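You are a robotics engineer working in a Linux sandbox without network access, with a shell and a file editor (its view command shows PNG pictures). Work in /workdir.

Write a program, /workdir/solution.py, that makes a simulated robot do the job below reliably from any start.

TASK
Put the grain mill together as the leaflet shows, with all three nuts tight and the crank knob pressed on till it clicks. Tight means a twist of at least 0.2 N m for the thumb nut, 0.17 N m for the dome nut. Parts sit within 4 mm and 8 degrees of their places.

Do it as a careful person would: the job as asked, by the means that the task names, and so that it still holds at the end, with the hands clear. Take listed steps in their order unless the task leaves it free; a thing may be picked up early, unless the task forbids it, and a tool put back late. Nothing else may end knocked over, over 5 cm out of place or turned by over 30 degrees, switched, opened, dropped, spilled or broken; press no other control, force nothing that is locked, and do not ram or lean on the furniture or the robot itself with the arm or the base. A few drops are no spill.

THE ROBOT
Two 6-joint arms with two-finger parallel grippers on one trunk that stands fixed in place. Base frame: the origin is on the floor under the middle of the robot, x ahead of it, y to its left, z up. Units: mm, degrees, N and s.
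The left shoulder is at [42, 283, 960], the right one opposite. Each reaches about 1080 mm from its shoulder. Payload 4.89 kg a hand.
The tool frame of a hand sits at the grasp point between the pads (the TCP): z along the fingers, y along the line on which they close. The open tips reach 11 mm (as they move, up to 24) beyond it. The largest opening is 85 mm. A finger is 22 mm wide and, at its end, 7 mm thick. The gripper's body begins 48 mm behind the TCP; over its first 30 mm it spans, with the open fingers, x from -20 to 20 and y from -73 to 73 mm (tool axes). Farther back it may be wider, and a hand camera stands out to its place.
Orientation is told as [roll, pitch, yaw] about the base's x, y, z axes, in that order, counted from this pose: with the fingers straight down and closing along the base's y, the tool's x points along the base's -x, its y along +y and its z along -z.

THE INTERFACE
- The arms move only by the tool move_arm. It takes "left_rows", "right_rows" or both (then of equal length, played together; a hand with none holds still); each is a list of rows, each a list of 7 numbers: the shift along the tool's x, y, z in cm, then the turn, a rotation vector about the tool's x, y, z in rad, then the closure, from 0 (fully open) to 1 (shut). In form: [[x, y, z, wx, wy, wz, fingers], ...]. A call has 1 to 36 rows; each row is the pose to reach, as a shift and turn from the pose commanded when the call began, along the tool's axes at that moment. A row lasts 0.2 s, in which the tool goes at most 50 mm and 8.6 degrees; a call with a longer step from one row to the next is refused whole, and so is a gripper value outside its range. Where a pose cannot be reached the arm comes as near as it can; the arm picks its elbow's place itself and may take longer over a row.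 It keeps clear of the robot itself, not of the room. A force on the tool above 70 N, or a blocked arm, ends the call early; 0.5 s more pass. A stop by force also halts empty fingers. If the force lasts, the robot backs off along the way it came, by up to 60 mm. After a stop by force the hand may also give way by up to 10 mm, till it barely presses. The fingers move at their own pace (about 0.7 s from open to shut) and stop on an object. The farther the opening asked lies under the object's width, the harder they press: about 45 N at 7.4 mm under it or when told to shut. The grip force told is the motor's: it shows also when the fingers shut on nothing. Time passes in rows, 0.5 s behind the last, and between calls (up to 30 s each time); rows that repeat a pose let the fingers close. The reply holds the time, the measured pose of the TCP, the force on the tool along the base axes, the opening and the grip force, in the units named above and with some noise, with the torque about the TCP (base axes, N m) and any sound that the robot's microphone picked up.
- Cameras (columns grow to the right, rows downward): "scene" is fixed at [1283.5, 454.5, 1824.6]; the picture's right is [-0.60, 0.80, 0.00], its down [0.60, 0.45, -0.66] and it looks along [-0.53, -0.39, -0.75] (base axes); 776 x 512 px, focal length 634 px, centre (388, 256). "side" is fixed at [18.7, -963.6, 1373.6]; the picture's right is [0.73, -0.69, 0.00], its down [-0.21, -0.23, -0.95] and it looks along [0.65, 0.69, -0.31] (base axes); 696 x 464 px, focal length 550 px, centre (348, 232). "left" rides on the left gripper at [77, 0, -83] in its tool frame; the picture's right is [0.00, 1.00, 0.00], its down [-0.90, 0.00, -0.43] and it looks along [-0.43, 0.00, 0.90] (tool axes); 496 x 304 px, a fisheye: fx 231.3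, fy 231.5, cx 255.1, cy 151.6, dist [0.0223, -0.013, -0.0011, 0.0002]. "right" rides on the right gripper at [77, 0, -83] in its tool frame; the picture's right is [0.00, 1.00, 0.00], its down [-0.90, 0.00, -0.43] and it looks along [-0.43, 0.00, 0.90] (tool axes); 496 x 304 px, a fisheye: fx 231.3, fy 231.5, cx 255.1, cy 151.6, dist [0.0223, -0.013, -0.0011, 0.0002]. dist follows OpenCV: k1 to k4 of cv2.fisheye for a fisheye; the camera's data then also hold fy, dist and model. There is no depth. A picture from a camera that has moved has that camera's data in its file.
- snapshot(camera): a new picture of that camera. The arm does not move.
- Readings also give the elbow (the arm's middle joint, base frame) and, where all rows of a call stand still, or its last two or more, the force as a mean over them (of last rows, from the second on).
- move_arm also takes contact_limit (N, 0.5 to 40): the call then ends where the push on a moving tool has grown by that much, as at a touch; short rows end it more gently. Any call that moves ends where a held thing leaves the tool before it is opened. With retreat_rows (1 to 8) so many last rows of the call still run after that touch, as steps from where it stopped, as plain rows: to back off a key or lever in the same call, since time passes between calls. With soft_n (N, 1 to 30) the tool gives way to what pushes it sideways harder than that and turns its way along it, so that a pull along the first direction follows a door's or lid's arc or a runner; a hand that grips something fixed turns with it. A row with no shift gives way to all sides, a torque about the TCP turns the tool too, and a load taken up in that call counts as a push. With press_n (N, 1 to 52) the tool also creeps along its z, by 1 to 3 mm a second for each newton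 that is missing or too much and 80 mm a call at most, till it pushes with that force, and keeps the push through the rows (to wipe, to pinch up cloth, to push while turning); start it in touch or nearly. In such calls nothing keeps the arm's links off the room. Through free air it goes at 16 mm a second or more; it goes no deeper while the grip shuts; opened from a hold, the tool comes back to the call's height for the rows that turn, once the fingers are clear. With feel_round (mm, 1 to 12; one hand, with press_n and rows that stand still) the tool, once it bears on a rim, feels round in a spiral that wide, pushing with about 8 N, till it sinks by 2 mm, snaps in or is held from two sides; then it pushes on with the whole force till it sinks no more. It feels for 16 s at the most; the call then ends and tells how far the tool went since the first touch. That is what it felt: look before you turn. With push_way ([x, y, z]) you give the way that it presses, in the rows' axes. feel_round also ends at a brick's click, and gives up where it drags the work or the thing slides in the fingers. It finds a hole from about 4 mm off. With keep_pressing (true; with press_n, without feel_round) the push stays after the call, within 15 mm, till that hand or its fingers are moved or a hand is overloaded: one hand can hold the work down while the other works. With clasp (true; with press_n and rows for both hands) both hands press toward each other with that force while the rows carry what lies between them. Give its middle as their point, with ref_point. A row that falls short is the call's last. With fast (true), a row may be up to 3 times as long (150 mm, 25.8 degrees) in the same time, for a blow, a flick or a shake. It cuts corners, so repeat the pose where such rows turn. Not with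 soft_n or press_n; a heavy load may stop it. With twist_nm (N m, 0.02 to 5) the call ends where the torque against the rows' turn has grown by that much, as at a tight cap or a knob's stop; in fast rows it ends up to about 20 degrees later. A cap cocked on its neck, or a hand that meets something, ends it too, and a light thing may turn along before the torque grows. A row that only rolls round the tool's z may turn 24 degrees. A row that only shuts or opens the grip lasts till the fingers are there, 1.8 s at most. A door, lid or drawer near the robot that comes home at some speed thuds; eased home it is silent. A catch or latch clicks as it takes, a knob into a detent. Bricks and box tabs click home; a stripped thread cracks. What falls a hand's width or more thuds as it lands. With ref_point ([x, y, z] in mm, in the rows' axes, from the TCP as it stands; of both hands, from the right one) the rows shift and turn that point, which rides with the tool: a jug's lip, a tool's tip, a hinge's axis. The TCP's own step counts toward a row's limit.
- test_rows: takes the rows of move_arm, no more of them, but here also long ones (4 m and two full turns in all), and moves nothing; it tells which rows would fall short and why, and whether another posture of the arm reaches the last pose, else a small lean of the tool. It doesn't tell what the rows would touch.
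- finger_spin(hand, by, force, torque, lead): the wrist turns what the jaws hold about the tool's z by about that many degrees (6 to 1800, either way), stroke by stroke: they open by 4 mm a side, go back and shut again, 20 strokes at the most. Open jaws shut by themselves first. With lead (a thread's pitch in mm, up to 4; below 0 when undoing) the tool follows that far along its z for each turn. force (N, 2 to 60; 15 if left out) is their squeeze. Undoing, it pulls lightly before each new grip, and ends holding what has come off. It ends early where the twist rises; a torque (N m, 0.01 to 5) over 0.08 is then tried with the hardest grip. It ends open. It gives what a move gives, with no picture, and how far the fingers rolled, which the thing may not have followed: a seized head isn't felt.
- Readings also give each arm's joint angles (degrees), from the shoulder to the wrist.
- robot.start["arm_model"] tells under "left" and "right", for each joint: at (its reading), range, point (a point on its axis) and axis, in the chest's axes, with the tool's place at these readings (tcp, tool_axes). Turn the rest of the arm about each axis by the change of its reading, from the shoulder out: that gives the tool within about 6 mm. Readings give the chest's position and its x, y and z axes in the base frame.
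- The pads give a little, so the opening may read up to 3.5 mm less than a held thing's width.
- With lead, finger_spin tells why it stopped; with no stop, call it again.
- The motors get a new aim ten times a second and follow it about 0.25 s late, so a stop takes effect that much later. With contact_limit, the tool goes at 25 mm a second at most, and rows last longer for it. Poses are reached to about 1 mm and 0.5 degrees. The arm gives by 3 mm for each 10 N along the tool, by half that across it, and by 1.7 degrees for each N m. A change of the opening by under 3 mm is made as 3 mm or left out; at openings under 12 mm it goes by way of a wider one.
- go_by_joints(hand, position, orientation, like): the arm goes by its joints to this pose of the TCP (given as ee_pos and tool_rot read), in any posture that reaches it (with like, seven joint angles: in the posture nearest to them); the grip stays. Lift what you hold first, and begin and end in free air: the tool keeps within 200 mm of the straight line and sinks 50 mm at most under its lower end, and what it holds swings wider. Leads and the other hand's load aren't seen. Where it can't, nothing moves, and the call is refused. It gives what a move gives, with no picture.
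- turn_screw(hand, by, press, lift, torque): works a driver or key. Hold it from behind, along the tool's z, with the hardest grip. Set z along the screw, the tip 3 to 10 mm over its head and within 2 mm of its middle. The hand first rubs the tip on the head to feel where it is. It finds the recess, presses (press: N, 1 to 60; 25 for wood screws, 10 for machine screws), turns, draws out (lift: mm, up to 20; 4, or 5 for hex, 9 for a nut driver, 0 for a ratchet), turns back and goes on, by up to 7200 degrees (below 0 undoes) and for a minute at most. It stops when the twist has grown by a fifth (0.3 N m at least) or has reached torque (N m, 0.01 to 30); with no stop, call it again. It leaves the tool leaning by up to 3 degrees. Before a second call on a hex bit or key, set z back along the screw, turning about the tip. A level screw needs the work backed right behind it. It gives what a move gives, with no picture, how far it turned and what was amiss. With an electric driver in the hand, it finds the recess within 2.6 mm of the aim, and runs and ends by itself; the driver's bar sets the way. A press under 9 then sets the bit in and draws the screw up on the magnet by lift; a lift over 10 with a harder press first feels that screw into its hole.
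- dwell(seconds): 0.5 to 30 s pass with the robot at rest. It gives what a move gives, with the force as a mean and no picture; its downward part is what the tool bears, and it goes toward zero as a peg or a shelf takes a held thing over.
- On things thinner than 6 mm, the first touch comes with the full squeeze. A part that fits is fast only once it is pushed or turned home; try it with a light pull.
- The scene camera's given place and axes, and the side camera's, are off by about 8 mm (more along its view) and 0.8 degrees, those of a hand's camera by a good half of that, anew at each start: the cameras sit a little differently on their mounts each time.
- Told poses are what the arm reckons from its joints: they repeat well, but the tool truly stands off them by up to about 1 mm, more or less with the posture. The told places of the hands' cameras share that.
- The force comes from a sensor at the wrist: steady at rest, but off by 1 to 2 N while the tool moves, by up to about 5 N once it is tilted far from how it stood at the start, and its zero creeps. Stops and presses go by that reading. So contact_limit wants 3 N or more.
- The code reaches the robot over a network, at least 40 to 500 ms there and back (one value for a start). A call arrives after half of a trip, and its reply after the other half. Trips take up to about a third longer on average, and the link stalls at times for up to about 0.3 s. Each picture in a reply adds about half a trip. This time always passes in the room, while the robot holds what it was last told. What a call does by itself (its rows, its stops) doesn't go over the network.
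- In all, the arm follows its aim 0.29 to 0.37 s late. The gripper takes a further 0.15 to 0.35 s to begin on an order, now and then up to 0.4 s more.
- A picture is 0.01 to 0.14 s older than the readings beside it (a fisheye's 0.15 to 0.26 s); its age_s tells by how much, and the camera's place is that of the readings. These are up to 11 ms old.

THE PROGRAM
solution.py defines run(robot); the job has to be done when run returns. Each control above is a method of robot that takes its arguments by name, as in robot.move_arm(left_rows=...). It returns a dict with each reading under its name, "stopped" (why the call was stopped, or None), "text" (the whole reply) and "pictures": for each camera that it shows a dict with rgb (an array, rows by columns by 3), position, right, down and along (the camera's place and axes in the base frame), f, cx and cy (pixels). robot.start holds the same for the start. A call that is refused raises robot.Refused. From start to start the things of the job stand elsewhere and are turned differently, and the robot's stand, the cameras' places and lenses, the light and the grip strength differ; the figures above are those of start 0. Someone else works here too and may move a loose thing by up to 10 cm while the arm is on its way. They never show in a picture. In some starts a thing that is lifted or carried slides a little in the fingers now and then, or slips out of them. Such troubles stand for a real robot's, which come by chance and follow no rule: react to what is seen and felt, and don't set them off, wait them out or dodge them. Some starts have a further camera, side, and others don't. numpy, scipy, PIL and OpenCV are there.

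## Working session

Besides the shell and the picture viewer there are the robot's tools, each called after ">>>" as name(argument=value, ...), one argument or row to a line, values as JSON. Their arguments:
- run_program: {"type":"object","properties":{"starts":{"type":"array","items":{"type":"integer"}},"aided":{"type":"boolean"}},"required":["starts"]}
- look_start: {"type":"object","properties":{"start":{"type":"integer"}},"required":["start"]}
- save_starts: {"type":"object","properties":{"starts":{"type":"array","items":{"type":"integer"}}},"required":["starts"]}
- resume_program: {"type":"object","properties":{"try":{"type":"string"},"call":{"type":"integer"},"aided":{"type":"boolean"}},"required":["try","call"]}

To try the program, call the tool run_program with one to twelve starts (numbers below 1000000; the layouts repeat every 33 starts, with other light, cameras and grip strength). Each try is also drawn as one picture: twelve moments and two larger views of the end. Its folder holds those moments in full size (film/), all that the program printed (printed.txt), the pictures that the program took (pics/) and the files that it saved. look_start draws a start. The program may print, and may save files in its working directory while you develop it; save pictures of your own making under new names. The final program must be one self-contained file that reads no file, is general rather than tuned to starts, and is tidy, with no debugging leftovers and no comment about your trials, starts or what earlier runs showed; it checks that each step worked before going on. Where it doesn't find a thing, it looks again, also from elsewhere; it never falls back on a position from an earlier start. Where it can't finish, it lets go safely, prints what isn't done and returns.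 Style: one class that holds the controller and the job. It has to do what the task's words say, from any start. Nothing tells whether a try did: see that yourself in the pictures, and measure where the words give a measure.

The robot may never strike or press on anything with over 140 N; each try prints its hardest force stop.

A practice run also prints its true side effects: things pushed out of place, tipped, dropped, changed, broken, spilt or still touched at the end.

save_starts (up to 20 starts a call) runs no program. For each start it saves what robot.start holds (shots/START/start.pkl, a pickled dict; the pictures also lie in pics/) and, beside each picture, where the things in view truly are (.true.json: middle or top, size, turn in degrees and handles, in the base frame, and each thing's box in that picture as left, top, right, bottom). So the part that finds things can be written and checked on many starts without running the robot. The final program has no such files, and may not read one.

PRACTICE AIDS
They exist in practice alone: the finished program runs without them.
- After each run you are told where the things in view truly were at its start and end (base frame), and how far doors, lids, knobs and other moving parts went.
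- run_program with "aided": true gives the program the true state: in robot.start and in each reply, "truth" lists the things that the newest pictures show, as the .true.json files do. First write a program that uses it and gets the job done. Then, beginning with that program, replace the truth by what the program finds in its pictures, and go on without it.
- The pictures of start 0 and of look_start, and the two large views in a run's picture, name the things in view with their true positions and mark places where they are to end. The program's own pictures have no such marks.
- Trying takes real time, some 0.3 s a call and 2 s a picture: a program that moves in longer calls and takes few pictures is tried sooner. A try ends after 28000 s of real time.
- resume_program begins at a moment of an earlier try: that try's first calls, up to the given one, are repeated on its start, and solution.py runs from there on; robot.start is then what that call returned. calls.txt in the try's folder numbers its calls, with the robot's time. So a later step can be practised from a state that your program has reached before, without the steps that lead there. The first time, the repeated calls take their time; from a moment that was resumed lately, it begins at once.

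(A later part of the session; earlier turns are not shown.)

```bash
cd /workdir && cat src/e_motion.py src/d_fit.py
```

```text
class Trouble(Exception):
    """A step did not work out."""


class MillJob:
    """Controls the arms and works through the leaflet."""

    def __init__(self, robot):
        self.robot = robot
        self.state = robot.start
        self.closure = {hand: closure_for(self.opening(hand)) for hand in SIDE}
        self.aim = {hand: self.pose(hand) for hand in SIDE}
        self.aim_age = {hand: 1 for hand in SIDE}
        self.held = {hand: None for hand in SIDE}
        self.trail = {hand: [] for hand in SIDE}
        self.idle_force = {hand: 0.0 for hand in SIDE}
        self.told_mount = {hand: compose(inverse(self.pose(hand)), told_eye(robot.start["pictures"][hand])) for hand in SIDE}
        self.mount = {}
        self.parts = {name: Record(name=name, kind=KINDS[kind], look=LOOKS[kind], shape=SHAPES[kind], pose=None, seat=None,
                                   lost_at=None, perched=False, views=[], misses=[]) for name, kind in PART_KINDS.items()}
        self.body = self.parts["body"]
        self.fixtures = {}
        self.mill_lost = False
        self.undone = []

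    # ------------------------------------------------------------ readings and moves

    def command(self, control, **arguments):
        """Makes a call and tells why it was stopped; a held part that is gone is trouble."""
        self.state = getattr(self.robot, control)(**arguments)
        for hand, hold in self.held.items():
            if hold and self.opening(hand) < hold.width - min(hold.width / 2, 9):
                hold.part.pose, hold.part.lost_at, hold.part.views = None, self.held_pose(hand)[0], []
                self.held[hand] = None
                for each in SIDE:
                    self.track_aim(each)
                raise Trouble(f"the {hold.part.name} slipped out of the fingers")
        return self.state["stopped"]

    def pose(self, hand):
        angles = self.state[hand + "_tool_rot"]
        return vec(*self.state[hand + "_ee_pos"]), Rotation.from_euler("xyz", angles, degrees=True).as_matrix() @ DOWN

    def opening(self, hand):
        return self.state[hand + "_opening"]

    def force(self, hand):
        return vec(*self.state[hand + "_force"])

    def wrist(self, hand):
        return arm_posture(hand, self.aim[hand]).roll

    def held_pose(self, hand):
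        return compose(self.pose(hand), self.held[hand].pose)

    def track_aim(self, hand, aim=None):
        """Keeps the pose that a hand is told to hold, from which its next rows count.

        The joints stick a little, so the readings scatter round that pose and are averaged into it."""
        position, matrix = self.pose(hand)
        if aim is None or self.miss(hand, aim) > 3:
            self.aim[hand], self.aim_age[hand] = (position, matrix), 1
            return False
        self.aim_age[hand] = min(self.aim_age[hand] + 1, 5)
        gain = 1 / self.aim_age[hand]
        self.aim[hand] = aim[0] + gain * (position - aim[0]), aim[1] @ turn(gain * turn_of(aim[1].T @ matrix))
        return True

    def play(self, paths, **options):
        """Sends each hand along its stack of poses, a row for each; tells why it was stopped."""
        done, total = 0, len(next(iter(paths.values()))[0])
        while done < total:
            rows = {}
            for hand, (positions, matrices) in paths.items():
                shift, matrix = compose(inverse(self.aim[hand]), (positions[done:done + 36], matrices[done:done + 36]))
                rows[hand] = np.column_stack([shift / 10, np.radians(turn_of(matrix)),
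                                              np.full(len(shift), self.closure[hand])])
            if any(np.linalg.norm(row[0, :3]) > 4.95 or np.linalg.norm(row[0, 3:6]) > 0.149 for row in rows.values()):
                return "fell short"
            wide = np.max([np.linalg.norm(row[:, 3:6], axis=1) for row in rows.values()], axis=0) > 2.9
            count = int(wide.argmax()) if wide.any() else len(wide)
            stopped = self.command("move_arm", **{hand + "_rows": row[:count].tolist() for hand, row in rows.items()},
                                   **options)
            done += count
            for hand, (positions, matrices) in paths.items():
                last = done - 1
                if stopped:
                    last = np.linalg.norm(positions - self.pose(hand)[0], axis=1).argmin()
                    way = unit(positions[-1] - self.aim[hand][0])
                    self.track_aim(hand, (positions[last] + way * (way @ (self.pose(hand)[0] - positions[last])),
                                          matrices[last]))
                else:
                    self.track_aim(hand, (positions[last], matrices[last]))
            if stopped:
                return stopped
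        return None

    @staticmethod
    def paced(ways, rest):
        """Turns ways (positions, matrices, mm per row) into rows that start and end gently."""
        clocks = {}
        for hand, (positions, matrices, pace) in ways.items():
            angles = np.linalg.norm(turn_of(np.swapaxes(matrices[:-1], 1, 2) @ matrices[1:]), axis=1)
            costs = np.maximum(np.linalg.norm(np.diff(positions, axis=0), axis=1) / pace, angles / 7.5)
            clocks[hand] = np.append(0, np.cumsum(costs + 1e-6))
        longest = max(clock[-1] for clock in clocks.values())
        if longest < 1:
            speeds = [1] + [0] * rest
        else:
            speeds = [0.5] + [1] * int(np.ceil(longest - 1.2)) + [0.5, 0.2] + [0] * rest
        share = np.cumsum(speeds) / np.sum(speeds)
        paths = {}
        for hand, (positions, matrices, _) in ways.items():
            place = np.interp(share * clocks[hand][-1], clocks[hand], np.arange(len(positions)))
            index = np.minimum(place.astype(int), len(positions) - 2)
            part = (place - index)[:, None]
            step = turn_of(np.swapaxes(matrices[index], 1, 2) @ matrices[index + 1])
            paths[hand] = (positions[index] + part * (positions[index + 1] - positions[index]),
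                           matrices[index] @ turn(part * step))
        return paths

    def glide(self, goals, pace=25.0, rest=1, **options):
        """Moves the hands on straight lines, at pace mm per row."""
        ways = {hand: (np.array([self.aim[hand][0], goal[0]]), np.array([self.aim[hand][1], goal[1]]), pace)
                for hand, goal in goals.items()}
        return self.play(self.paced(ways, rest), **options)

    def shift(self, hand, by, pace=25.0, **options):
        position, matrix = self.aim[hand]
        return self.glide({hand: (position + by, matrix)}, pace, **options)

    def miss(self, hand, goal):
        position, matrix = self.pose(hand)
        return np.linalg.norm(position - goal[0]) + np.linalg.norm(turn_of(matrix.T @ goal[1]))

    def settle(self, hand, goal):
        """Takes out what a long move leaves between a hand and its goal."""
        if self.miss(hand, goal) > 1.4:
            self.glide({hand: goal}, 10)

    def set_jaws(self, hands, opening):
        self.closure.update({hand: closure_for(opening) for hand in hands})
        self.command("move_arm", **{hand + "_rows": [[0] * 6 + [self.closure[hand]]] * 2 for hand in hands})

    def roll(self, hand, angle, step, pitch=0.0, **options):
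        """Rolls the tool about its z, by step degrees a row, following a thread of this pitch."""
        angles = np.linspace(0, angle, int(abs(angle) / step) + 2)[1:]
        rows = [[0, 0, pitch * each / 3600, 0, 0, np.radians(each), self.closure[hand]] for each in angles]
        stopped = self.command("move_arm", **{hand + "_rows": rows}, **options)
        self.track_aim(hand)
        return stopped

    def press(self, hand, force, rows, **options):
        """Pushes straight down with a steady force."""
        self.bear_along(hand, force, (np.array([self.aim[hand][0]] * rows), np.array([self.aim[hand][1]] * rows)), **options)

    def bear_along(self, hand, force, poses, **options):
        """Follows level poses while pushing straight down; the wrist's sensor reads some force in free air, too."""
        self.play({hand: poses}, press_n=float(np.clip(force + self.idle_force[hand], 1, 52)),
                  push_way=(-self.aim[hand][1].T @ UP).tolist(), **options)
        self.aim[hand] = raised(self.aim[hand], self.pose(hand)[0][2] - self.aim[hand][0][2])

    # ------------------------------------------------------------ free travel

    def blocks(self, without=()):
        """Everything that stands in the hands' way."""
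        held = [hold.part.name for hold in self.held.values() if hold]
        blocks = [COUNTER_BLOCK] + [each for name, pose in self.fixtures.items() for each in part_blocks(FIXTURES[name], pose)]
        for part in self.parts.values():
            if part.pose is not None and part.name not in held and part.name not in without:
                blocks += part_blocks(part.kind, part.pose)
        return np.array(blocks)

    def tool_balls(self, hand):
        """The gripper as it is now, and what it holds."""
        hold = self.held[hand]
        balls = gripper_balls(np.clip(self.opening(hand), 0, FULL_OPENING))
        if hold:
            return np.vstack([balls, np.column_stack([carried(hold.pose, hold.part.kind.balls[:, :3]),
                                                      hold.part.kind.balls[:, 3]])])
        return np.vstack([balls, gripper_balls(FULL_OPENING * (1 - self.closure[hand]))])

    def leg(self, hand, start, goal):
        """A way from pose to pose over everything between, upright at both ends; None if out of reach."""
        (yaw, tilt), (end_yaw, end_tilt) = split_turn(start[1] @ DOWN), split_turn(goal[1] @ DOWN)
        blocks, balls = self.blocks(), self.tool_balls(hand)
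        length = np.linalg.norm((goal[0] - start[0])[:2])
        for spin in sorted(wrap(end_yaw - yaw) + vec(0, 360, -360), key=abs):
            effort = length + 2 * abs(spin) + 2 * np.linalg.norm(end_tilt - tilt)
            share = np.linspace(0, 1, int(effort / 10) + 2)
            matrices = turn(tilt + np.outer(share, end_tilt - tilt)) @ rot_z(yaw + share * spin) @ DOWN
            positions = start[0] + np.outer(share, goal[0] - start[0])
            roll = arm_posture(hand, (positions, matrices)).roll
            if abs(np.diff(roll)).max() > 90:
                continue
            centres, radii = hand_balls(hand, (positions, matrices), balls)
            for margin in (28, 18, 10, 5):
                heights = positions[:, 2] + np.maximum(lift_needed(blocks, centres, radii + margin), 0)
                heights = (heights - effort * abs(share[:, None] - share)).max(1)
                heights = np.minimum(np.maximum.accumulate(heights), np.maximum.accumulate(heights[::-1])[::-1])
                way = np.column_stack([positions[:, :2], heights])
                if reach_margin(hand, (way, matrices)).min() > min(reach_margin(hand, start), 0) - 3:
                    pace = np.concatenate([[22], np.full(len(share) - 1, 42 if margin > 15 else 20), [22]])
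                    return np.vstack([start[0], way, goal[0]]), np.concatenate([[start[1]], matrices, [goal[1]]]), pace
        return None

    def route(self, hand, goal):
        """A way to the goal: direct, or else by a pose that the hand came from or by a neutral one."""
        way = self.leg(hand, self.aim[hand], goal)
        for via in [*self.trail[hand][:-3:-1], (vec(520, 120 * SIDE[hand], 1200), DOWN)]:
            first = way is None and self.leg(hand, self.aim[hand], via)
            second = first and self.leg(hand, via, goal)
            if second:
                way = [np.concatenate([a, b[skip:]]) for a, b, skip in zip(first, second, (1, 1, 0))]
        return way

    def travel(self, goals, rest=1):
        """Brings the hands to their goals through free air."""
        for _ in range(3):
            ways = {hand: self.route(hand, goal) for hand, goal in goals.items()}
            if any(way is None for way in ways.values()):
                raise Trouble("no free way to a pose")
            for hand in goals:
                self.trail[hand].append(self.aim[hand])
            stopped = self.play(self.paced(ways, rest))
            if stopped and stopped != "fell short" and "left the tool" not in stopped:
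                raise Trouble("stopped on the way: " + stopped)
            if all(self.miss(hand, goal) < 9 for hand, goal in goals.items()):
                return
        raise Trouble("a pose was not reached")

    def park(self, hand):
        if self.miss(hand, PARKED[hand]) > 30:
            self.travel({hand: PARKED[hand]}, rest=0)

    # ------------------------------------------------------------ planning grips

    def room(self, hand, poses, openings, blocks):
        """Least distance between the gripper and the blocks; the tips may come 4 mm nearer."""
        balls = [gripper_balls(opening) for opening in openings]
        for ball in balls:
            ball[:12, 3] -= 4
        centres, radii = hand_balls(hand, poses, np.vstack(balls))
        blocks = blocks[block_offsets(blocks, poses[0].mean(0))[0] < 330]
        return np.concatenate([gaps(blocks, centres[k:k + 64], radii).min(-1) for k in range(0, len(centres), 64)])

    def rate(self, hand, poses, openings, blocks, rise, allowed=True):
        """Scores tool poses by the room round the gripper and the reach up to rise over them."""
        reach = np.minimum(reach_margin(hand, poses), reach_margin(hand, raised(poses, rise)))
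        score = np.full(len(reach), -np.inf)
        fine = (reach > 0) & (abs(poses[1][:, 2, 1]) < 0.45) & (poses[1][:, 2, 2] < 0.1) & allowed
        if fine.any():
            room = self.room(hand, (poses[0][fine], poses[1][fine]), openings, blocks)
            score[fine] = np.where(room > 2, 7 - 60 / np.clip(room, 1, 12) - 120 / np.minimum(reach[fine] + 10, 60), -np.inf)
        return score

    def seat_of(self, step):
        return compose(self.parts[step.on].pose, step.seat)

    def plan_grip(self, part, goals, rise, grips):
        """The best hand, grip and goal to take a part from where it lies, coming in from rise over the goal."""
        kind, best = part.kind, None
        blocks = self.blocks(without=[part.name])
        pose = levelled(part.pose) if kind.round else part.pose
        starts = spun([pose, compose(pose, (kind.height * UP, DOWN))] if kind.reversible else [pose], kind.spins)
        for grip, hand, play in product(sorted(grips, key=lambda grip: grip.cost), SIDE, (kind.play, 7)):
            cost = grip.cost + (kind.play - play) / 2
            if best and best.score > -cost:
                continue
            takes, puts = compose(starts, grip.pose), compose(raised(goals, grip.drop), grip.pose)
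            take = self.rate(hand, takes, (grip.width, grip.width + play), blocks, 50) - strain(takes[1])
            if take.max() == -np.inf:
                continue
            for matrix in part.misses:
                take -= 15 * (np.einsum("nij,ij->n", takes[1], matrix) > 2.8)
            put = self.rate(hand, puts, (grip.width, grip.width + 8), blocks, rise)
            roll = arm_posture(hand, takes).roll[:, None], arm_posture(hand, puts).roll
            score = take[:, None] + put - cost - (abs(roll[0] - roll[1]) + abs(roll[0]) / 2) / 120
            i, j = np.unravel_index(score.argmax(), score.shape)
            if score[i, j] > (best.score if best else -np.inf):
                best = Record(part=part, score=score[i, j], hand=hand, grip=grip, play=play,
                              start=(starts[0][i], starts[1][i]), goal=(goals[0][j], goals[1][j]))
        return best

    def plan_step(self, part):
        step = STEPS[part.name]
        return self.plan_grip(part, spun([self.seat_of(step)], part.kind.fits), step.rise + 2, part.kind.grips)

    def free_places(self, part):
        """A few flat places near a part with much room round them."""
        board, blocks = self.fixtures["small board"][0], self.blocks(without=[part.name])
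        spots = board + np.stack(np.meshgrid(np.arange(-70, 41, 10), np.arange(-240, 800, 10), [0]), -1).reshape(-1, 3)
        ring = spots[:, None] + circle(min(part.shape.size / 2 + 12, 45), 0, 8)
        floors = np.where(block_offsets(blocks, ring)[0] < 0, blocks[:, -1], 0).max(-1)
        spots[:, 2] = floors.max(1)
        room = np.where(blocks[:, -1] > spots[:, 2:] + 0.1, block_offsets(blocks, spots)[0], 99).min(1) - part.shape.size / 2
        fine = (spots[:, 2] < MAT + 2) & (np.ptp(floors, axis=1) < 1) & (room > 12)
        score = np.where(fine, np.minimum(room, 45) - np.linalg.norm(spots - part.pose[0], axis=1) / 25, -np.inf)
        places = []
        while len(places) < 3 and score.max() > -np.inf:
            places.append(spots[score.argmax()])
            score[np.linalg.norm(spots - places[-1], axis=1) < 90] = -np.inf
        return places

    def plan_move(self, part):
        """A grip that takes a part to a free place, upright or else lying, from where it can go to its seat."""
        kind, places, step = part.kind, self.free_places(part), STEPS[part.name]
        due = step.on == "body" or self.parts[step.on].seat is not None
        attitudes = [([np.eye(3)], kind.spins)] if kind.round else [(yaws(30), [0])]
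        if kind.round and kind.spare_grips:
            attitudes.append((yaws(45, 271, 90) @ rot_y(90), (0, 180)))
        for matrices, spins in attitudes:
            goals = [(place + resting_offset(part.shape, matrix), matrix) for place in places for matrix in matrices]
            goals = [goal for goal in goals if not due or self.plan_step(Record(**{**vars(part), "pose": goal}))]
            plan = goals and self.plan_grip(part, spun(goals, spins), 40, [*kind.grips, *kind.spare_grips])
            if plan:
                return plan
        return None


# ---------------------------------------------------------------- fitting shapes to views

PROBES = np.arange(-10, 11) / 2
FAINT = 0.35


def edge_matches(shape, pose, view, eye, spread):
    """For each edge point that shows: its place, its normal per pixel, the picture's edge's offset and strength."""
    points, directions, shown = outline(shape, seen_from(pose, eye[0])[None])
    points, directions = carried(pose, points[shown]), directions[shown] @ pose[1].T
    whole = len(points)
    if whole:
        clear = sample(view.clear, to_pixels(view.lens, eye, points)[None], cv2.INTER_NEAREST)[0] > 0
        points, directions = points[clear], directions[clear]
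    if len(points) < 4:
        return None
    rays = points - eye[0]
    pixel = np.linalg.norm(rays, axis=1, keepdims=True) / view.lens.focal[0]
    normals = unit(np.cross(rays, directions))
    probes = points[:, None] + (normals * pixel)[:, None] * PROBES[:, None] * max(spread / 2, 1)
    along = (unit(np.cross(normals, rays)) * pixel)[:, None]
    before, middle, after = (sample(view.shade, to_pixels(view.lens, eye, probes + k * along), cv2.INTER_CUBIC)
                             for k in (-1, 0, 1))
    colours = (before + middle + after) / 3
    slope = np.linalg.norm(colours[:, 2:] - colours[:, :-2], axis=-1)
    drift = np.linalg.norm(after - before, axis=-1)[:, 2:-2] / 2
    left, peak, right = slope[:, :-2], slope[:, 1:-1], slope[:, 2:]
    offsets = (PROBES[2:-2] + (right - left) / 4 / np.maximum(2 * peak - left - right, 1e-6)) * max(spread / 2, 1)
    strength = np.where((peak >= left) & (peak > right), peak ** 2 / (peak ** 2 + 3 * drift ** 2 + FAINT ** 2), 0)
    best = (strength * peak ** 0.3 * np.exp(-0.5 * (offsets / spread) ** 2)).argmax(1)[:, None]
    offsets, strength = (np.take_along_axis(a, best, 1)[:, 0] for a in (offsets, strength))
    return Record(points=points, normals=normals / pixel, offsets=np.where(strength > 0, offsets, 0), strength=strength,
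                  share=len(points) / whole)


def hover_height(shape, pose, ground):
    """How far a shape floats over the ground's blocks; below zero, how far it is sunk into them."""
    aside, above = block_offsets(ground, carried(pose, shape.cloud))
    return np.clip(0, above[aside < 1.5].min(), above[aside < -1.5].min())


def resting_offset(shape, matrix):
    """Where a shape's origin is, from a spot on the ground, when it rests on that spot turned so."""
    return np.append(-(matrix @ shape.centre)[:2], -(shape.cloud @ matrix[2]).min())


def fit(shape, pose, sights, slack, anchor=None, ground=None, spreads=(2.5, 2, 1.5, 1, 1)):
    """Moves a shape till its edges lie on those of the views, given as pairs (view, eye).

    Slack tells how far (3 shifts, 3 turns) the pose may stray from the anchor, or from resting on the ground."""
    anchor = anchor or pose
    centre, matrix = pose[0] + pose[1] @ shape.centre, pose[1]
    home = anchor[0] + anchor[1] @ shape.centre
    stiffness = np.diag(1 / vec(*slack) ** 2)
    for spread in spreads:
        matches = [edge_matches(shape, (centre - matrix @ shape.centre, matrix), view, eye, spread) for view, eye in sights]
        matches = [match for match in matches if match]
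        if not matches:
            break
        rows = np.vstack([np.hstack([m.normals, np.radians(np.cross(m.points - centre, m.normals))]) for m in matches])
        offsets = np.concatenate([m.offsets for m in matches])
        trust = np.concatenate([m.strength * min(1, 50 / len(m.points)) for m in matches]) / 0.4 ** 2
        if ground is not None:
            home[2] = centre[2] - hover_height(shape, (centre - matrix @ shape.centre, matrix), ground)
        pull = stiffness @ np.append(home - centre, turn_of(anchor[1] @ matrix.T))
        step = np.zeros(6)
        for width in (spread, spread / 1.5, spread / 2):
            weighted = rows.T * trust / (1 + ((offsets - rows @ step) / width) ** 2)
            step = np.linalg.solve(weighted @ rows + stiffness, weighted @ offsets + pull)
        centre, matrix = centre + step[:3], turn(step[3:]) @ matrix
    return centre - matrix @ shape.centre, matrix


def edge_score(shape, pose, sights):
    """The share of a shape's edges that the views bear out."""
    matches = [m for m in (edge_matches(shape, pose, view, eye, 1) for view, eye in sights) if m]
    return (sum(m.share * np.mean(m.strength * np.exp(-0.5 * (m.offsets / 0.7) ** 2)) for m in matches)
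            / (sum(m.share for m in matches) + 0.1))
```

```bash
cd /workdir && cat src/b_parts.py src/x_dev.py src/y_full.py src/y_exp.py mk.sh ed.py
```

```text
# ---------------------------------------------------------------- the parts
# A part's frame has its origin under its middle, z up as it sits in the mill.

def side_grips(width, floors, leans, rim=-9, walls=(0,), shift=0.0, along=(0,), yaws=(0,), cost=0):
    """Grips across a part, or on its wall, with the pads' lowest corner at one of the floors.

    What stands round the seat reaches up to rim, so from a lower grip the part has to drop home.
    A shift toward the hand keeps the pads off the ground where the part lies on its side."""
    grips = []
    for (rank, floor), lean, wall, x, yaw in product(enumerate(floors), leans, walls, along, yaws):
        matrix = rot_z(yaw) @ rot_y(lean) @ DOWN
        focus = rot_z(yaw) @ vec(shift * np.sign(lean), wall, floor + 11 * (abs(matrix[2, 0]) + abs(matrix[2, 2])))
        grips.append(Record(pose=(focus + rot_z(yaws[0])[:, 0] * x - matrix[:, 2] * (tip_reach(width) - 11), matrix), width=width,
                            drop=max(rim + 1.5 - floor, 0), cost=cost + abs(lean) / 15 + 2 * rank + shift / 2))
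    return grips


def lying_grips(width, length):
    """More grips on a round part that lies on its side: on its two ends, or across it from its foot."""
    matrices = [np.column_stack([(0, side, 0), (0, 0, side), (1, 0, 0)]) for side in (1.0, -1.0)]
    ends = [Record(pose=(vec(width / 4 - tip_reach(length), 0, length / 2), matrix), width=length, drop=0, cost=3)
            for matrix in matrices]
    return ends + side_grips(width, [max(length - 27, length / 2 - 15)], (110, 125, -110, -125), shift=width / 5, cost=-5)


def round_kind(radius, height, width, grips, hollow=0, play=14, reversible=False):
    size = min(radius / 2, 6)
    rings = [circle(radius - size, z, int(radius / size * 3)) for z in (size, height - size)]
    balls = np.column_stack([np.vstack(rings), np.full(2 * len(rings[0]), size * 1.2)])
    spins = np.arange(0.0, 360, 15)
    return Record(width=width, play=play, grips=grips, spins=spins, fits=spins, balls=balls, height=height,
                  spare_grips=lying_grips(width, height) if radius < 20 else [],
                  solids=[box((0, 0, 0), (0, 0, height), radius, hollow)], round=True, reversible=reversible)


def box(low, high, radius=0, hollow=0):
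    low, high = vec(*low), vec(*high)
    return Record(centre=(low + high) / 2, half=(high - low) / 2, radius=radius, hollow=hollow)


def boxy_kind(solids, width, grips, spins, play=14, fits=None, spare_grips=()):
    balls = []
    for solid in solids:
        axes = [np.linspace(-half, half, int(half / 10) + 2) if half else [0] for half in solid.half]
        points = np.stack(np.meshgrid(*axes), -1).reshape(-1, 3)
        balls += [(*(solid.centre + point), solid.radius + 1) for point in points]
    return Record(width=width, play=play, grips=grips, spins=vec(*spins), fits=vec(*fits or spins), balls=np.array(balls),
                  spare_grips=spare_grips, solids=solids, round=False, reversible=False,
                  height=max(solid.centre[2] + solid.half[2] for solid in solids))


def part_blocks(kind, pose):
    blocks = []
    for solid in kind.solids:
        centre, axis = carried(pose, solid.centre[None])[0], pose[1][:, 2]
        top = centre[2] + abs(pose[1][2]) @ solid.half + solid.radius * np.linalg.norm(axis[:2])
        along = pose[1][:, 0] if solid.half[0] else axis
        yaw = np.degrees(np.arctan2(along[1], along[0]))
        half = abs(rot_z(-yaw) @ pose[1])[:2] @ solid.half
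        if solid.radius and abs(axis[2]) < 0.5:
            blocks.append(block(centre, top, half + vec(abs(axis[2]), 1) * solid.radius, yaw))
        else:
            blocks.append(block(centre, top, half, yaw, solid.radius, solid.hollow))
    return blocks


POST = 62.0
PIN = 90.0
SQUARE = (0, 90, 180, 270)
LEANS = (0, -15, 15, -25, 30, 45, 60)
STEEP = (45, -45, 60, 35, 75, 90)
KINDS = {
    "body": boxy_kind([box((-72, -72, 0), (72, 72, 75), 3)] + [box((x, 0, 75), (x, 0, 197), 4) for x in (-POST, POST)],
                      8, [], [0]),
    "bed stone": round_kind(35, 20, 70, side_grips(70, [4, 9], LEANS), play=15),
    "spring": round_kind(12, 20, 23, side_grips(23, [10], LEANS, 20) + side_grips(23, [6], STEEP, 20, shift=5.5),
                         reversible=True),
    "runner stone": round_kind(35, 22, 70, side_grips(70, [4, 9], LEANS), play=15),
    "spindle": boxy_kind([box((0, 0, 0), (0, 0, 177), 5.5)], 10, side_grips(10, [128], (0, -30, 30, -45, 45, 60)),
                         SQUARE, play=24),
    "feed cone": round_kind(15, 22, 30, side_grips(30, [2], (-20, -25, -30, 30, 45, 60)) + side_grips(30, [1], STEEP, shift=3)),
    "casing": round_kind(50, 50, 10, side_grips(10, [41], (-45, -30, 30, 45, 60), 42, (-45, 45)), 40, play=14),
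    "hopper": round_kind(54, 57, 5, side_grips(5, [47], (-45, -30, -20, 20, 30, 45), walls=(-53, 53)), 50, play=12),
    "bridge": boxy_kind([box((-62, 0, 0), (62, 0, 10), 13)], 26,
                        side_grips(26, [1.5], (0, -15, 15), along=(-31, 31), yaws=(0, 180))
                        + side_grips(26, [-2, 1], (-45, -30, 30, 45), along=(-15, 0, 15), yaws=(0, 180)), (0, 180)),
    "thumb nut": round_kind(13, 15, 25.5, side_grips(25.5, [3, 0], LEANS) + side_grips(25.5, [0], STEEP, shift=4.5)),
    "bushing": round_kind(12, 19, 23, side_grips(23, [9], LEANS, 9) + side_grips(23, [4.5], STEEP, 9, shift=5.5)),
    "collar": round_kind(10, 20, 19.5, side_grips(19.5, [4, 9], LEANS) + side_grips(19.5, [2], STEEP, shift=7),
                         reversible=True),
    "crank": boxy_kind([box((0, 0, 0), (PIN, 0, 8), 11), box((PIN, 0, 8), (PIN, 0, 30), 4)], 22,
                       side_grips(22, [-1.5, 1], (0, -15, 15, -30, 30, -45, 45), along=(30, 45), yaws=(0, 180))
                       + side_grips(22, [0], (0, -30, 30), along=(23, 62), yaws=(0, 180), cost=4), (0,), fits=SQUARE,
                       spare_grips=side_grips(8, [11], (0, -25, 25), along=(PIN,), yaws=SQUARE)),
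    "dome nut": round_kind(12, 21, 23.5, side_grips(23.5, [3, 0], LEANS) + side_grips(23.5, [-1], STEEP, shift=5.5)),
    "knob": round_kind(15, 47, 30, side_grips(30, [23], LEANS) + side_grips(30, [20], STEEP, shift=3)),
    "tray": boxy_kind([box((-48, -46.5, 0), (48, 76.5, 40)), box((-56, -56.5, 0), (56, -46.5, 46)),
                       box((0, -69, 0), (0, -60, 31), 8)], 5,
                      side_grips(5, [11], (0, -15, 15, -30, 30), walls=(-45.6, 45.6), along=(-12,), yaws=(90, -90)),
                      (0,), play=20),
}
PART_KINDS = {name: name for name in KINDS if name != "thumb nut"}
PART_KINDS.update({"first thumb nut": "thumb nut", "second thumb nut": "thumb nut"})

# What else stands there: its place from the small board's middle, and the room that it takes up.
FIXTURES = {
    "small board": Record(place=vec(0, 0, 0), solids=[
        box((-88, -103, 0), (88, 103, 8), 12), box((-25, -38, 0), (-25, -38, 20), 4),
        box((-43, 27, 0), (-39, 102, 18), 3), box((32, 27, 0), (36, 102, 18), 3)]),
    "long board": Record(place=vec(10, 570, 0), solids=[
        box((-88, -218, 0), (88, 218, 8), 12), box((45, -70, 0), (75, -40, 38))]),
    "scale": Record(place=vec(140, 5, 0), solids=[
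        box((13, -69, 0), (200, 69, 21), 15), box((24, -53, 0), (24, -53, 30), 12),
        box((6, 415, 0), (260, 900, 48)), box((35, 260, 0), (260, 900, 150))]),
    "sponge": Record(place=vec(180, 185, 0), solids=[box((-48, -33, 0), (48, 33, 34))]),
    "leaflet": Record(place=vec(12, -121, 0), solids=[
        box((back - 4, -432, 0), (200, 5, 1.54 * back + 16)) for back in range(0, 170, 10)]),
}


def step(name, on, seat, gates, mouth=None, around=40, keyed=False, rise=None):
    """A step of the leaflet: the part goes to a seat on another, through narrow places at these heights over it.

    It comes in from rise over the seat, which is measured by what shows around its mouth.
    A keyed part has a square at its last narrow place."""
    return Record(name=name, on=on, seat=placed(*seat), gates=vec(*gates), around=around, keyed=keyed,
                  mouth=vec(*mouth or (0, 0, KINDS[on].height)), rise=rise or max(gates) + 8)


STEPS = {each.name: each for each in [
    step("bed stone", "body", (0, 0, 75), (8,), (0, 0, 75), 110),
    step("spring", "bed stone", (0, 0, 0), (20,)),
    step("runner stone", "body", (0, 0, 95), (8,), (0, 0, 75), 110),
    step("spindle", "runner stone", (0, 0, -37), (59, 18), keyed=True),
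    step("feed cone", "spindle", (0, 0, 59), (118, 104, 96)),
    step("casing", "body", (0, 0, 75), (42,), (0, 0, 75), 110, rise=170),
    step("hopper", "casing", (0, 0, 43), (18, 7), around=55, rise=127),
    step("bridge", "body", (0, 0, 175), (60, 22), around=75),
    step("first thumb nut", "body", (POST, 0, 192.5), (4.5,), (POST, 0, 197)),
    step("second thumb nut", "body", (-POST, 0, 192.5), (4.5,), (-POST, 0, 197)),
    step("bushing", "spindle", (0, 0, 118), (59, 45, 37, 9)),
    step("collar", "spindle", (0, 0, 137), (40, 26, 18)),
    step("crank", "spindle", (0, 0, 157), (20, 6), keyed=True),
    step("dome nut", "spindle", (0, 0, 171.3), (5.7,)),
    step("knob", "crank", (PIN, 0, 10), (20,), (PIN, 0, 30)),
    step("tray", "body", (0, -84, 11.4), (0,), (0, -75, 40), 90),
]}

# A nut's pitch, its height when down, the twist that it needs and the one that it gets, a shift that its thread
# does not give way to, and the opening and height at which fingertips bear on its top.
THUMB_THREAD = Record(pitch=1.25, home=185, tight=0.2, twist=0.27, shake=2.5, opening=11, bearing=15)
THREADS = {"first thumb nut": THUMB_THREAD, "second thumb nut": THUMB_THREAD,
           "dome nut": Record(pitch=1.0, home=223, tight=0.17, twist=0.22, shake=4, opening=0, bearing=21)}
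TRAY_HOME = placed(0, -28.5, 10)


# ======================= DEV ONLY =======================
import pickle, time, os, traceback
TRUTH_NAMES = {'mill body':'body','mill spring':'spring','mill spindle':'spindle','stone casing':'casing','grain hopper':'hopper','mill bridge':'bridge','bronze bushing':'bushing','nylon collar':'collar','mill crank':'crank','flour tray':'tray','crank knob':'knob'}
def r1(v,d=1): return np.round(np.asarray(v,float),d).tolist()
class Dev(MillJob):
    calls=0; out=None; trace=[]; metas=[]; seen={}; piece=0; saved=0; depth=0
    def __init__(self, robot, closure=None):
        if 'left_ee_pos' not in robot.start or robot.start.get('time_s',1)>0:
            st=dict(robot.dwell(seconds=.5)); st['pictures']={h:robot.snapshot(camera=h)['pictures'][h] for h in SIDE}; self.calls=3
            class Proxy:
                start=st
                def __getattr__(s,k): return getattr(real,k)
            real,robot=robot,Proxy()
        super().__init__(robot); self.closure.update(closure or {})
    def note(self,*a):
        if Dev.out is None: Dev.out=open('log.txt','w')
        print(f"#{self.calls} t{self.state['time_s']:.0f}",*a,file=Dev.out,flush=True)
    def command(self, control, **a):
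        try:
            return super().command(control, **a)
        except self.robot.Refused as e:
            self.note('REFUSED',e); raise
        finally:
            self.calls+=1; s=self.state
            self.trace.append((self.calls,control,a,{k:v for k,v in s.items() if k not in('pictures','truth')}))
            hs=[h for h in SIDE if h+'_rows' in a]; opts={k:v for k,v in a.items() if 'rows' not in k and k!='push_way'}
            ex=self.extra()
            if opts or s['stopped'] or ex:
                for h in hs:
                    where=seen_from(self.body.pose,self.held_pose(h)[0] if self.held[h] else self.pose(h)[0]) if self.body.pose else self.pose(h)[0]
                    self.note('    ',h[0],opts,r1(where),'F',r1(s[h+'_force']),'Mz',s[h+'_moment'][2],'op',s[h+'_opening'],s[h+'_grasp_force'],'q',round(s[h+'_joint angles'][-1]),(s['stopped'] or '').split(';')[0].replace('stopped in row','STOP').replace(' hand): the force on the tool changed by as much as was asked',')')[:90],ex)
    def extra(self):
        return ' | '.join(l for l in self.state['text'].split('\n') if l.strip() and not any(l.startswith(k) for k in('time','left','right','chest','stopped')))[:200]
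    def truth(self, r):
        out={}
        for t in r['truth'] if isinstance(r['truth'],list) else r['truth']['things']:
            n=TRUTH_NAMES.get(t['name'],t['name'])
            if n=='thumb nut': n='second thumb nut' if 'first thumb nut' in out else 'first thumb nut'
            out[n]=t
        return out
    def snapshot(self, hand):
        r=self.robot.snapshot(camera=hand); self.calls+=1; picture=r['pictures'][hand]
        v=new_view(picture, compose(told_eye(picture), inverse(self.told_mount[hand])), self.opening(hand))
        T=self.truth(r) if r.get('truth') else {}; self.seen.update(T); v.call=self.calls; h=self.held[hand]
        self.metas.append(dict(call=self.calls,hand=hand,lens=v.lens,tool=v.tool,opening=v.opening,truth=T,mount=self.mount.get(hand),piece=self.piece,
                               held=h and (h.part.name,h.pose),poses={n:(p.pose,p.seat) for n,p in self.parts.items()}))
        return v
    def err(self,name,pose):
        ts=[t for n,t in self.seen.items() if PART_KINDS.get(n)==PART_KINDS[name]]
        if not ts or pose is None: return ''
        c=point_of(pose,self.parts[name].shape.centre); t=min(ts,key=lambda t:np.linalg.norm(vec(*t['centre'])-c))
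        return f"err {r1(c-t['centre'])} tilt {slant(pose[1]):.0f}/{t['tilt']} yaw {yaw_of(pose[1]):.0f}/{t['yaw']:.0f}"
    def gauge(self, hold, view, mount):
        old=hold.gripped; super().gauge(hold,view,mount); c=hold.part.shape.centre
        self.note('  gauge' if hold.gripped is old else '  gauge SLID',r1(point_of(hold.pose,c)-point_of(old,c)),r1(turn_of(hold.pose[1]@old[1].T)),f'{hold.score:.2f}',self.err(hold.part.name,compose(view.tool,hold.pose)))
    def confirm(self, part, hand):
        ok=super().confirm(part,hand)
        self.note(' confirm',part.name,ok,len(part.views),f'{match_score(part.shape,part.pose,sights_of(part.views)):.2f}',self.err(part.name,part.pose)); return ok
    def hunt(self, part, last, attempt):
        super().hunt(part,last,attempt); self.note(' HUNT',part.name,attempt,self.err(part.name,part.pose))
    def reach_for(self, part, planner):
        p=super().reach_for(part,planner)
        self.note(' plan',planner.__name__,*(p and (p.hand,f'{p.score:.1f} cost {p.grip.cost:.1f} play {p.play} tilt {slant(compose(p.start,p.grip.pose)[1]@DOWN):.0f} drop {p.grip.drop}',self.err(part.name,part.pose)) or ['NONE'])); return p
    def is_caught(self,hand,shake):
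        r=super().is_caught(hand,shake); a,b=[t[3] for t in self.trace[-3:-1]]
        self.note('  caught',r,r1(np.linalg.norm(vec(*a[hand+'_ee_pos'])-b[hand+'_ee_pos'])),'of',2*shake,'dF',r1(vec(*a[hand+'_force'])-b[hand+'_force'])); return r
    def press_tight(self,hand,nut):
        r=super().press_tight(hand,nut); self.note('  felt',nut.name,round(r,2)); return r
    def still_there(self,plan):
        r=super().still_there(plan)
        if not r: self.note('  NOT THERE')
        return r
    def measure(self, part, views, slack, focus=None, spread=3, start=None):
        f=super().measure(part,views,slack,focus,spread,start)
        if spread==3 and (start is None or part is self.body or slack[0]==2.5):
            d=compose(inverse(part.pose),f.pose); self.note('  meas',part.name,'focus' if focus else '',len(views),f'{f.score:.2f}',r1(d[0]),r1(turn_of(d[1])),self.err(part.name,f.pose))
        return f
    def measure_spin(self, part, *a):
        super().measure_spin(part,*a); self.note(' spin',part.name,round(yaw_of(part.seat[1]),1),self.err(part.name,part.pose))
    def take_stock(self):
        super().take_stock()
        for n,p in self.parts.items(): self.note(' stock',n,p.pose is not None and r1(p.pose[0],0),self.err(n,p.pose))
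    def come_clear(self):
        self.note('!!!! CLEAR',traceback.format_exc(limit=0).strip()[-150:]); super().come_clear()
    def attempt(self, action, *a):
        self.note('==',self.piece,action.__name__,*a,f'cpu {time.process_time():.0f}')
        super().attempt(action,*a); self.piece+=1; self.save()
    def save(self):
        d={k:v for k,v in self.__dict__.items() if k not in('robot','state','parts','body','held')}
        d['poses']={n:(p.pose,p.seat) for n,p in self.parts.items()}
        pickle.dump(d,open(f'state_{self.piece}.pkl','wb')); self.note('   saved',self.piece,'at call',self.calls)
    def load(self, run, piece):
        import glob
        d=pickle.load(open(glob.glob(f'/workdir/runs/{run}*')[0]+f'/state_{piece}.pkl','rb'))
        for n,(pose,seat) in d.pop('poses').items(): self.parts[n].pose,self.parts[n].seat=pose,seat
        self.__dict__.update(d); self.skip=piece
    skip=0; until=99
    def pieces(self): return super().pieces()[self.skip:self.until]
    def dump(self):
        pickle.dump(self.metas,open('metas.pkl','wb')); pickle.dump(self.trace,open('trace.pkl','wb'))
def run(robot):
    j=Dev(robot)
    try: j.run()
    finally: j.dump()
def run(robot):
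    j=Dev(robot); j.load('029_start12',17)
    try:
        j.attempt(j.mount_thumb_nut,'first thumb nut',True); j.piece-=1
        j.run()
    finally: j.dump()
#!/bin/bash
cd /workdir/src && cat a_geom.py b_parts.py $(ls c_*.py d_*.py 2>/dev/null) e_motion.py $(ls f_*.py g_*.py h_*.py 2>/dev/null) x_dev.py ${1:-y_full.py} > ../solution.py && cd .. && python3 -c "import solution"
def sub(f,a,b,n=1):
    f='/workdir/src/'+f; s=open(f).read(); assert s.count(a)>=1,('missing',f,a)
    if n: assert s.count(a)==n,(f,a,s.count(a))
    open(f,'w').write(s.replace(a,b))
def method(f,name,new):
    """replace a whole def (method or function) by new text"""
    import re
    f='/workdir/src/'+f; L=open(f).read().split('\n')
    i=[k for k,l in enumerate(L) if re.match(r'\s*def '+name+r'\(',l)]; assert len(i)==1,(name,i); i=i[0]
    ind=len(L[i])-len(L[i].lstrip()); j=i+1
    while j<len(L) and (not L[j].strip() or len(L[j])-len(L[j].lstrip())>ind): j+=1
    while not L[j-1].strip(): j-=1
    if L[i-1].strip().startswith('@'): i-=1
    L[i:j]=new.strip('\n').split('\n') if new.strip() else []
    if not new.strip() and not L[i-1].strip() and i<len(L) and not L[i].strip(): del L[i]
    open(f,'w').write('\n'.join(L))
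```

```bash
cd /workdir && cat lg.py; for s in 68 69 76 66; do echo "=== $s"; awk '/== 20/{p=1} p' runs/033_start$s/log.txt | tail -n 22 | cut -c1-200; done
```

```text
import sys,glob,re
# usage: lg.py run_start from_call to_call [grep]
d=glob.glob(f'runs/{sys.argv[1]}*')[0]; a,b=int(sys.argv[2]),int(sys.argv[3]); pat=sys.argv[4] if len(sys.argv)>4 else '^(?!.*(meas body|saved|stock))'
for l in open(d+'/log.txt'):
    m=re.match(r'#(\d+)',l)
    if m and a<=int(m[1])<=b and re.search(pat,l):
        l=re.sub(r'\s+',' ',l).replace("'contact_limit': ",'c').replace(', ',',').replace('thumb nut','tn').replace('<run_path>.Trouble:','').replace('the right tool went since the first touch','went').replace('the left tool went since the first touch','went')
        print(l[:190])
=== 68
#618 t1514  plan plan_step NONE
#622 t1524  confirm tray True 2 0.56 err [0.8, 0.4, 0.5] tilt 1/0 yaw 11/12
#624 t1530  plan plan_move left -0.3 cost 0.0 play 20 tilt 1 drop 0 err [1.4, 0.7, 0.7] tilt 1/0 yaw 12/12
#625 t1533      l {'contact_limit': 8} [-154.5, -88.7, 44.4] F [0.5, 0.3, 0.2] Mz -0.01 op 25.1 0.0 q -72  
#629 t1545      l {'contact_limit': 5} [-335.2, -38.5, 8.8] F [1.0, 0.2, 0.8] Mz -0.02 op 4.9 31.3 q -70 STOP 24 (left) 
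#634 t1552  confirm tray True 2 0.50 err [-0.6, -1.3, 0.0] tilt 0/0 yaw 30/30
#636 t1559  plan plan_step left -3.1 cost 1.0 play 20 tilt 15 drop 0 err [-0.6, -1.2, 0.6] tilt 0/0 yaw 30/30
#637 t1562      l {'contact_limit': 8} [-344.3, 10.1, 46.1] F [-0.4, -0.2, 0.5] Mz -0.02 op 24.8 0.0 q 113  
#641 t1573   gauge [-0.0, 0.0, 0.2] [1.1, -0.4, 0.3] 0.36 err [-0.4, -1.5, -0.0] tilt 1/0 yaw -91/-90
#643 t1577      l {'contact_limit': 5} [0.4, -153.1, 11.0] F [-1.4, -0.2, -0.4] Mz 0.01 op 4.9 31.6 q 31 STOP 7 (left) 
#645 t1580      l {'contact_limit': 5} [0.1, -152.8, 12.2] F [-0.5, -0.6, -0.8] Mz 0.0 op 4.9 31.7 q 31 STOP 7 (left) 
#647 t1584      l {'contact_limit': 5} [-0.1, -152.8, 10.1] F [-0.8, -0.2, -0.3] Mz 0.01 op 4.9 31.1 q 31 STOP 7 (left) 
#649 t1586      l {'contact_limit': 5} [2.0, -153.0, 10.8] F [-1.0, -0.3, -0.3] Mz 0.02 op 4.9 32.1 q 31 STOP 7 (left) 
#651 t1590      l {'contact_limit': 5} [-1.6, -152.9, 10.8] F [-0.9, 0.0, 0.1] Mz 0.01 op 4.9 31.6 q 31 STOP 7 (left) 
#653 t1595      l {'contact_limit': 5} [1.5, -138.1, 13.3] F [-0.1, 0.0, -0.8] Mz -0.01 op 4.9 31.7 q 30  
#654 t1600      l {'contact_limit': 6} [2.2, -83.9, 13.0] F [0.5, -0.5, -0.6] Mz 0.02 op 4.9 31.5 q 28  
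#659 t1618      r {'contact_limit': 6} [0.1, -138.5, 40.3] F [3.5, -1.8, 0.1] Mz 0.13 op 0.0 24.1 q -143  
#660 t1620      r {'contact_limit': 6} [-0.3, -128.2, 40.0] F [2.9, -1.4, -0.5] Mz 0.11 op 0.0 24.3 q -144 STOP 12 (right) 
#666 t1634   meas body  2 0.58 [-0.6, -0.9, -0.0] [0.0, -0.0, 0.0] err [-0.4, 0.3, 0.5] tilt 0/0 yaw -90/-90
#666 t1634   meas tray  2 0.55 [1.4, 2.1, -0.2] [0.3, -1.4, -0.3] err [0.2, -0.4, -0.2] tilt 1/0 yaw -91/-90
#666 t1634    saved 21 at call 666
#666 t1634 !!!! CLEAR NoneType: None
=== 69
#645 t1590      l {'contact_limit': 6} [-0.3, -106.6, 12.2] F [6.7, 0.8, 1.1] Mz 0.04 op 4.8 26.7 q -152 STOP 13 (left) 
#646 t1592      l {'contact_limit': 6} [0.1, -104.2, 12.3] F [7.1, 0.3, 2.9] Mz 0.02 op 4.8 26.6 q -152 STOP 4 (left) 
#647 t1593      l {'contact_limit': 8} [-0.0, -100.4, 13.1] F [5.1, 1.7, 3.0] Mz -0.13 op 5.2 26.6 q -153 STOP 5 (left) 
#649 t1598      l {'contact_limit': 5} [0.0, -153.4, 11.6] F [1.0, 0.6, 0.2] Mz -0.01 op 5.2 27.1 q -150 STOP 7 (left) 
#651 t1601      l {'contact_limit': 5} [0.0, -153.4, 9.5] F [1.8, 0.3, 0.3] Mz 0.03 op 5.2 26.9 q -150 STOP 7 (left) 
#653 t1604      l {'contact_limit': 5} [2.4, -153.4, 10.9] F [1.3, 0.3, -0.3] Mz 0.01 op 5.2 26.7 q -149 STOP 6 (left) 
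#655 t1607      l {'contact_limit': 5} [-2.0, -153.5, 10.7] F [1.6, 0.4, -0.1] Mz 0.01 op 5.2 27.3 q -150 STOP 7 (left) 
#657 t1610      l {'contact_limit': 5} [2.1, -153.5, 12.2] F [1.1, 0.4, 0.2] Mz -0.01 op 4.8 27.4 q -149 STOP 6 (left) 
#659 t1613      l {'contact_limit': 5} [-2.0, -153.4, 12.4] F [1.0, 0.8, 0.0] Mz -0.03 op 5.2 26.8 q -150 STOP 6 (left) 
#661 t1616      l {'contact_limit': 5} [2.2, -153.5, 9.9] F [1.1, 0.5, -0.2] Mz -0.02 op 4.8 27.1 q -149 STOP 7 (left) 
#663 t1619      l {'contact_limit': 5} [-2.0, -153.5, 9.4] F [0.6, -0.2, -0.6] Mz 0.07 op 5.2 26.5 q -150 STOP 7 (left) 
#666 t1624   gauge SLID [-2.9, 0.2, 4.1] [-0.4, 0.3, -0.5] 0.53 err [-0.2, -3.4, 3.5] tilt 1/4 yaw -90/-90
#668 t1630      l {'contact_limit': 5} [-0.4, -137.9, 11.2] F [2.4, 0.8, 0.2] Mz -0.06 op 4.8 26.9 q -151  
#669 t1634      l {'contact_limit': 6} [0.6, -102.5, 12.3] F [2.6, 0.3, 1.6] Mz -0.03 op 4.8 26.6 q -153 STOP 15 (left) 
#670 t1635      l {'contact_limit': 6} [-0.5, -97.1, 12.5] F [6.5, 2.0, 3.9] Mz -0.12 op 4.8 26.9 q -154 STOP 4 (left) 
#671 t1637      l {'contact_limit': 8} [0.1, -88.9, 13.0] F [5.1, 1.4, 3.3] Mz -0.05 op 5.2 27.1 q -154 STOP 7 (left) 
#677 t1659      r {'contact_limit': 6} [0.3, -137.4, 40.7] F [-1.3, -1.6, 0.7] Mz 0.24 op 0.0 19.4 q -142  
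#678 t1662      r {'contact_limit': 6} [0.3, -127.1, 40.8] F [-1.0, -0.9, 1.2] Mz 0.2 op 0.0 18.9 q -143 STOP 12 (right) 
#684 t1675   meas body  2 0.75 [-0.6, 0.9, -0.0] [0.0, -0.0, -0.0] err [0.6, -0.8, 0.5] tilt 0/0 yaw -90/-90
#684 t1675   meas tray  2 0.61 [-0.3, 2.5, 0.4] [1.1, -0.9, 0.5] err [1.4, 0.1, 0.4] tilt 1/0 yaw -90/-90
#684 t1675    saved 21 at call 684
#684 t1675 !!!! CLEAR NoneType: None
=== 76
#543 t1474      l {'contact_limit': 5} [2.1, -150.7, 12.6] F [0.2, -1.0, 0.3] Mz -0.09 op 5.3 29.7 q 30 STOP 10 (left) 
#545 t1478      l {'contact_limit': 5} [-2.2, -151.2, 11.9] F [0.8, -0.4, -0.1] Mz -0.02 op 5.3 30.8 q 30 STOP 8 (left) 
#547 t1482      l {'contact_limit': 5} [2.4, -151.4, 10.2] F [0.2, -0.6, -0.1] Mz -0.02 op 4.8 30.5 q 31 STOP 8 (left) 
#549 t1486      l {'contact_limit': 5} [-1.8, -151.8, 9.8] F [0.9, -0.4, -0.1] Mz 0.03 op 4.8 30.5 q 30 STOP 8 (left) 
#552 t1491   gauge [-0.1, -0.1, -0.2] [0.8, -0.1, -0.5] 0.35 err [-0.6, 1.3, 1.3] tilt 0/1 yaw -90/-90
#554 t1497      l {'contact_limit': 5} [0.1, -151.5, 11.0] F [-0.1, 0.0, 0.5] Mz -0.01 op 4.8 30.3 q 30 STOP 8 (left) 
#556 t1502      l {'contact_limit': 5} [-0.2, -138.1, 12.4] F [1.7, 0.0, -0.3] Mz 0.0 op 4.8 30.8 q 30  
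#557 t1508      l {'contact_limit': 6} [-0.3, -84.0, 12.7] F [1.3, -0.4, -0.5] Mz 0.02 op 4.8 30.9 q 27  
#559 t1512      l {} [-33.8, -125.8, 113.0] F [2.3, -0.1, 1.0] Mz 0.02 op 0.0 26.5 q -18 STOP 11 (left hand): the held thing left the tool 
#562 t1522      l {'contact_limit': 6} [2.6, -201.0, 46.2] F [-0.7, -5.8, 14.6] Mz 0.04 op 0.0 26.6 q -144 STOP 3 (left) 
#563 t1523      l {'contact_limit': 6} [2.7, -201.2, 45.9] F [1.7, -1.1, 1.8] Mz 0.1 op 0.0 26.7 q -145 STOP 4 (left) 
#564 t1525 !!!! CLEAR <run_path>.Trouble: the tray is not home
#568 t1539      r {'contact_limit': 6} [-0.4, -205.9, 39.4] F [2.4, 2.1, 4.1] Mz -0.24 op 0.0 24.0 q 33 STOP 5 (right) 
#569 t1542      r {'contact_limit': 6} [-0.1, -198.8, 40.9] F [2.0, 1.9, 4.1] Mz -0.23 op 0.0 23.8 q 32 STOP 9 (right) 
#570 t1544 !!!! CLEAR <run_path>.Trouble: the tray is not home
#573 t1555      r {'contact_limit': 6} [-0.2, -190.6, 40.6] F [2.3, 2.0, 3.8] Mz -0.24 op 0.0 26.5 q 31 STOP 9 (right) 
#574 t1563      r {'contact_limit': 6} [-0.2, -144.4, 39.8] F [1.6, 2.0, 4.2] Mz -0.23 op 0.0 26.7 q 28  
#575 t1568      r {'contact_limit': 6} [-0.4, -124.7, 39.9] F [1.2, 2.1, 4.0] Mz -0.25 op 0.0 26.3 q 27  
#580 t1577   meas body  2 0.73 [-2.2, 6.6, -0.0] [0.0, 0.0, -1.0] err [0.3, -0.2, 0.5] tilt 0/0 yaw -91/-91
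#580 t1577   meas tray  2 0.63 [-1.6, -2.3, 0.9] [-0.9, 0.5, 0.2] err [0.1, -0.2, 0.9] tilt 1/0 yaw -91/-91
#580 t1577    saved 21 at call 580
#580 t1577 !!!! CLEAR NoneType: None
=== 66
#662 t1758      l {'contact_limit': 5} [-0.1, -150.3, 10.8] F [-0.2, -0.4, -1.1] Mz 0.0 op 5.0 34.7 q 32 STOP 9 (left) 
#664 t1762      l {'contact_limit': 5} [-0.5, -149.7, 12.2] F [-1.0, -0.2, -0.6] Mz -0.12 op 5.3 34.5 q 31 STOP 9 (left) 
#666 t1766      l {'contact_limit': 5} [-0.5, -150.1, 9.9] F [-0.7, 0.3, -0.9] Mz -0.12 op 5.0 34.5 q 32 STOP 9 (left) 
#668 t1770      l {'contact_limit': 5} [1.7, -150.0, 11.0] F [-0.7, -0.1, -0.7] Mz -0.13 op 5.0 35.0 q 32 STOP 9 (left) 
#670 t1774      l {'contact_limit': 5} [-2.1, -149.8, 11.1] F [-0.9, 0.0, 0.0] Mz 0.01 op 5.0 34.1 q 32 STOP 9 (left) 
#672 t1778      l {'contact_limit': 5} [2.3, -149.3, 13.3] F [0.8, 0.0, -0.9] Mz -0.03 op 5.0 34.5 q 32 STOP 10 (left) 
#674 t1783      l {'contact_limit': 5} [-1.3, -138.0, 13.1] F [-0.2, 0.1, -0.6] Mz -0.03 op 5.0 35.1 q 31  
#675 t1788      l {'contact_limit': 6} [-1.4, -84.1, 12.7] F [-0.3, -1.7, 0.1] Mz -0.06 op 5.0 34.9 q 28  
#677 t1793      l {} [-35.7, -123.6, 112.5] F [0.6, -0.3, 1.1] Mz 0.01 op 0.0 30.2 q -13 STOP 10 (left hand): the held thing left the tool 
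#679 t1799      l {'contact_limit': 6} [3.6, -204.5, 45.2] F [-0.8, -0.9, 5.1] Mz -0.02 op 0.0 29.5 q -140 STOP 3 (left) 
#680 t1801      l {'contact_limit': 6} [3.4, -201.8, 44.0] F [1.4, -0.3, 1.7] Mz 0.0 op 0.0 29.7 q -141 STOP 5 (left) 
#681 t1803 !!!! CLEAR <run_path>.Trouble: the tray is not home
#686 t1820      l {'contact_limit': 6} [0.2, -205.6, 40.1] F [1.5, 0.3, 1.7] Mz -0.03 op 0.0 29.8 q -142 STOP 6 (left) 
#687 t1822      l {'contact_limit': 6} [0.5, -200.4, 40.8] F [0.8, -1.6, 3.2] Mz -0.05 op 0.0 29.3 q -143 STOP 8 (left) 
#688 t1824 !!!! CLEAR <run_path>.Trouble: the tray is not home
#692 t1838      r {'contact_limit': 6} [0.0, -195.3, 40.9] F [-0.4, 2.7, -2.3] Mz -0.33 op 0.0 26.9 q 30 STOP 8 (right) 
#693 t1846      r {'contact_limit': 6} [0.3, -150.0, 41.0] F [-1.3, 2.6, -2.2] Mz -0.31 op 0.0 27.1 q 27  
#694 t1852      r {'contact_limit': 6} [-0.0, -124.3, 40.8] F [-1.6, 2.4, -2.6] Mz -0.31 op 0.0 26.9 q 26  
#699 t1861   meas body  2 0.65 [-0.5, 3.2, -0.0] [0.0, 0.0, -1.0] err [-1.0, 1.2, 0.5] tilt 0/0 yaw -89/-90
#699 t1861   meas tray  2 0.47 [-1.4, 1.5, 0.2] [-1.0, 1.3, 0.4] err [-0.5, 0.8, 0.2] tilt 2/0 yaw -89/-90
#699 t1861    saved 21 at call 699
#699 t1861 !!!! CLEAR NoneType: None
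```

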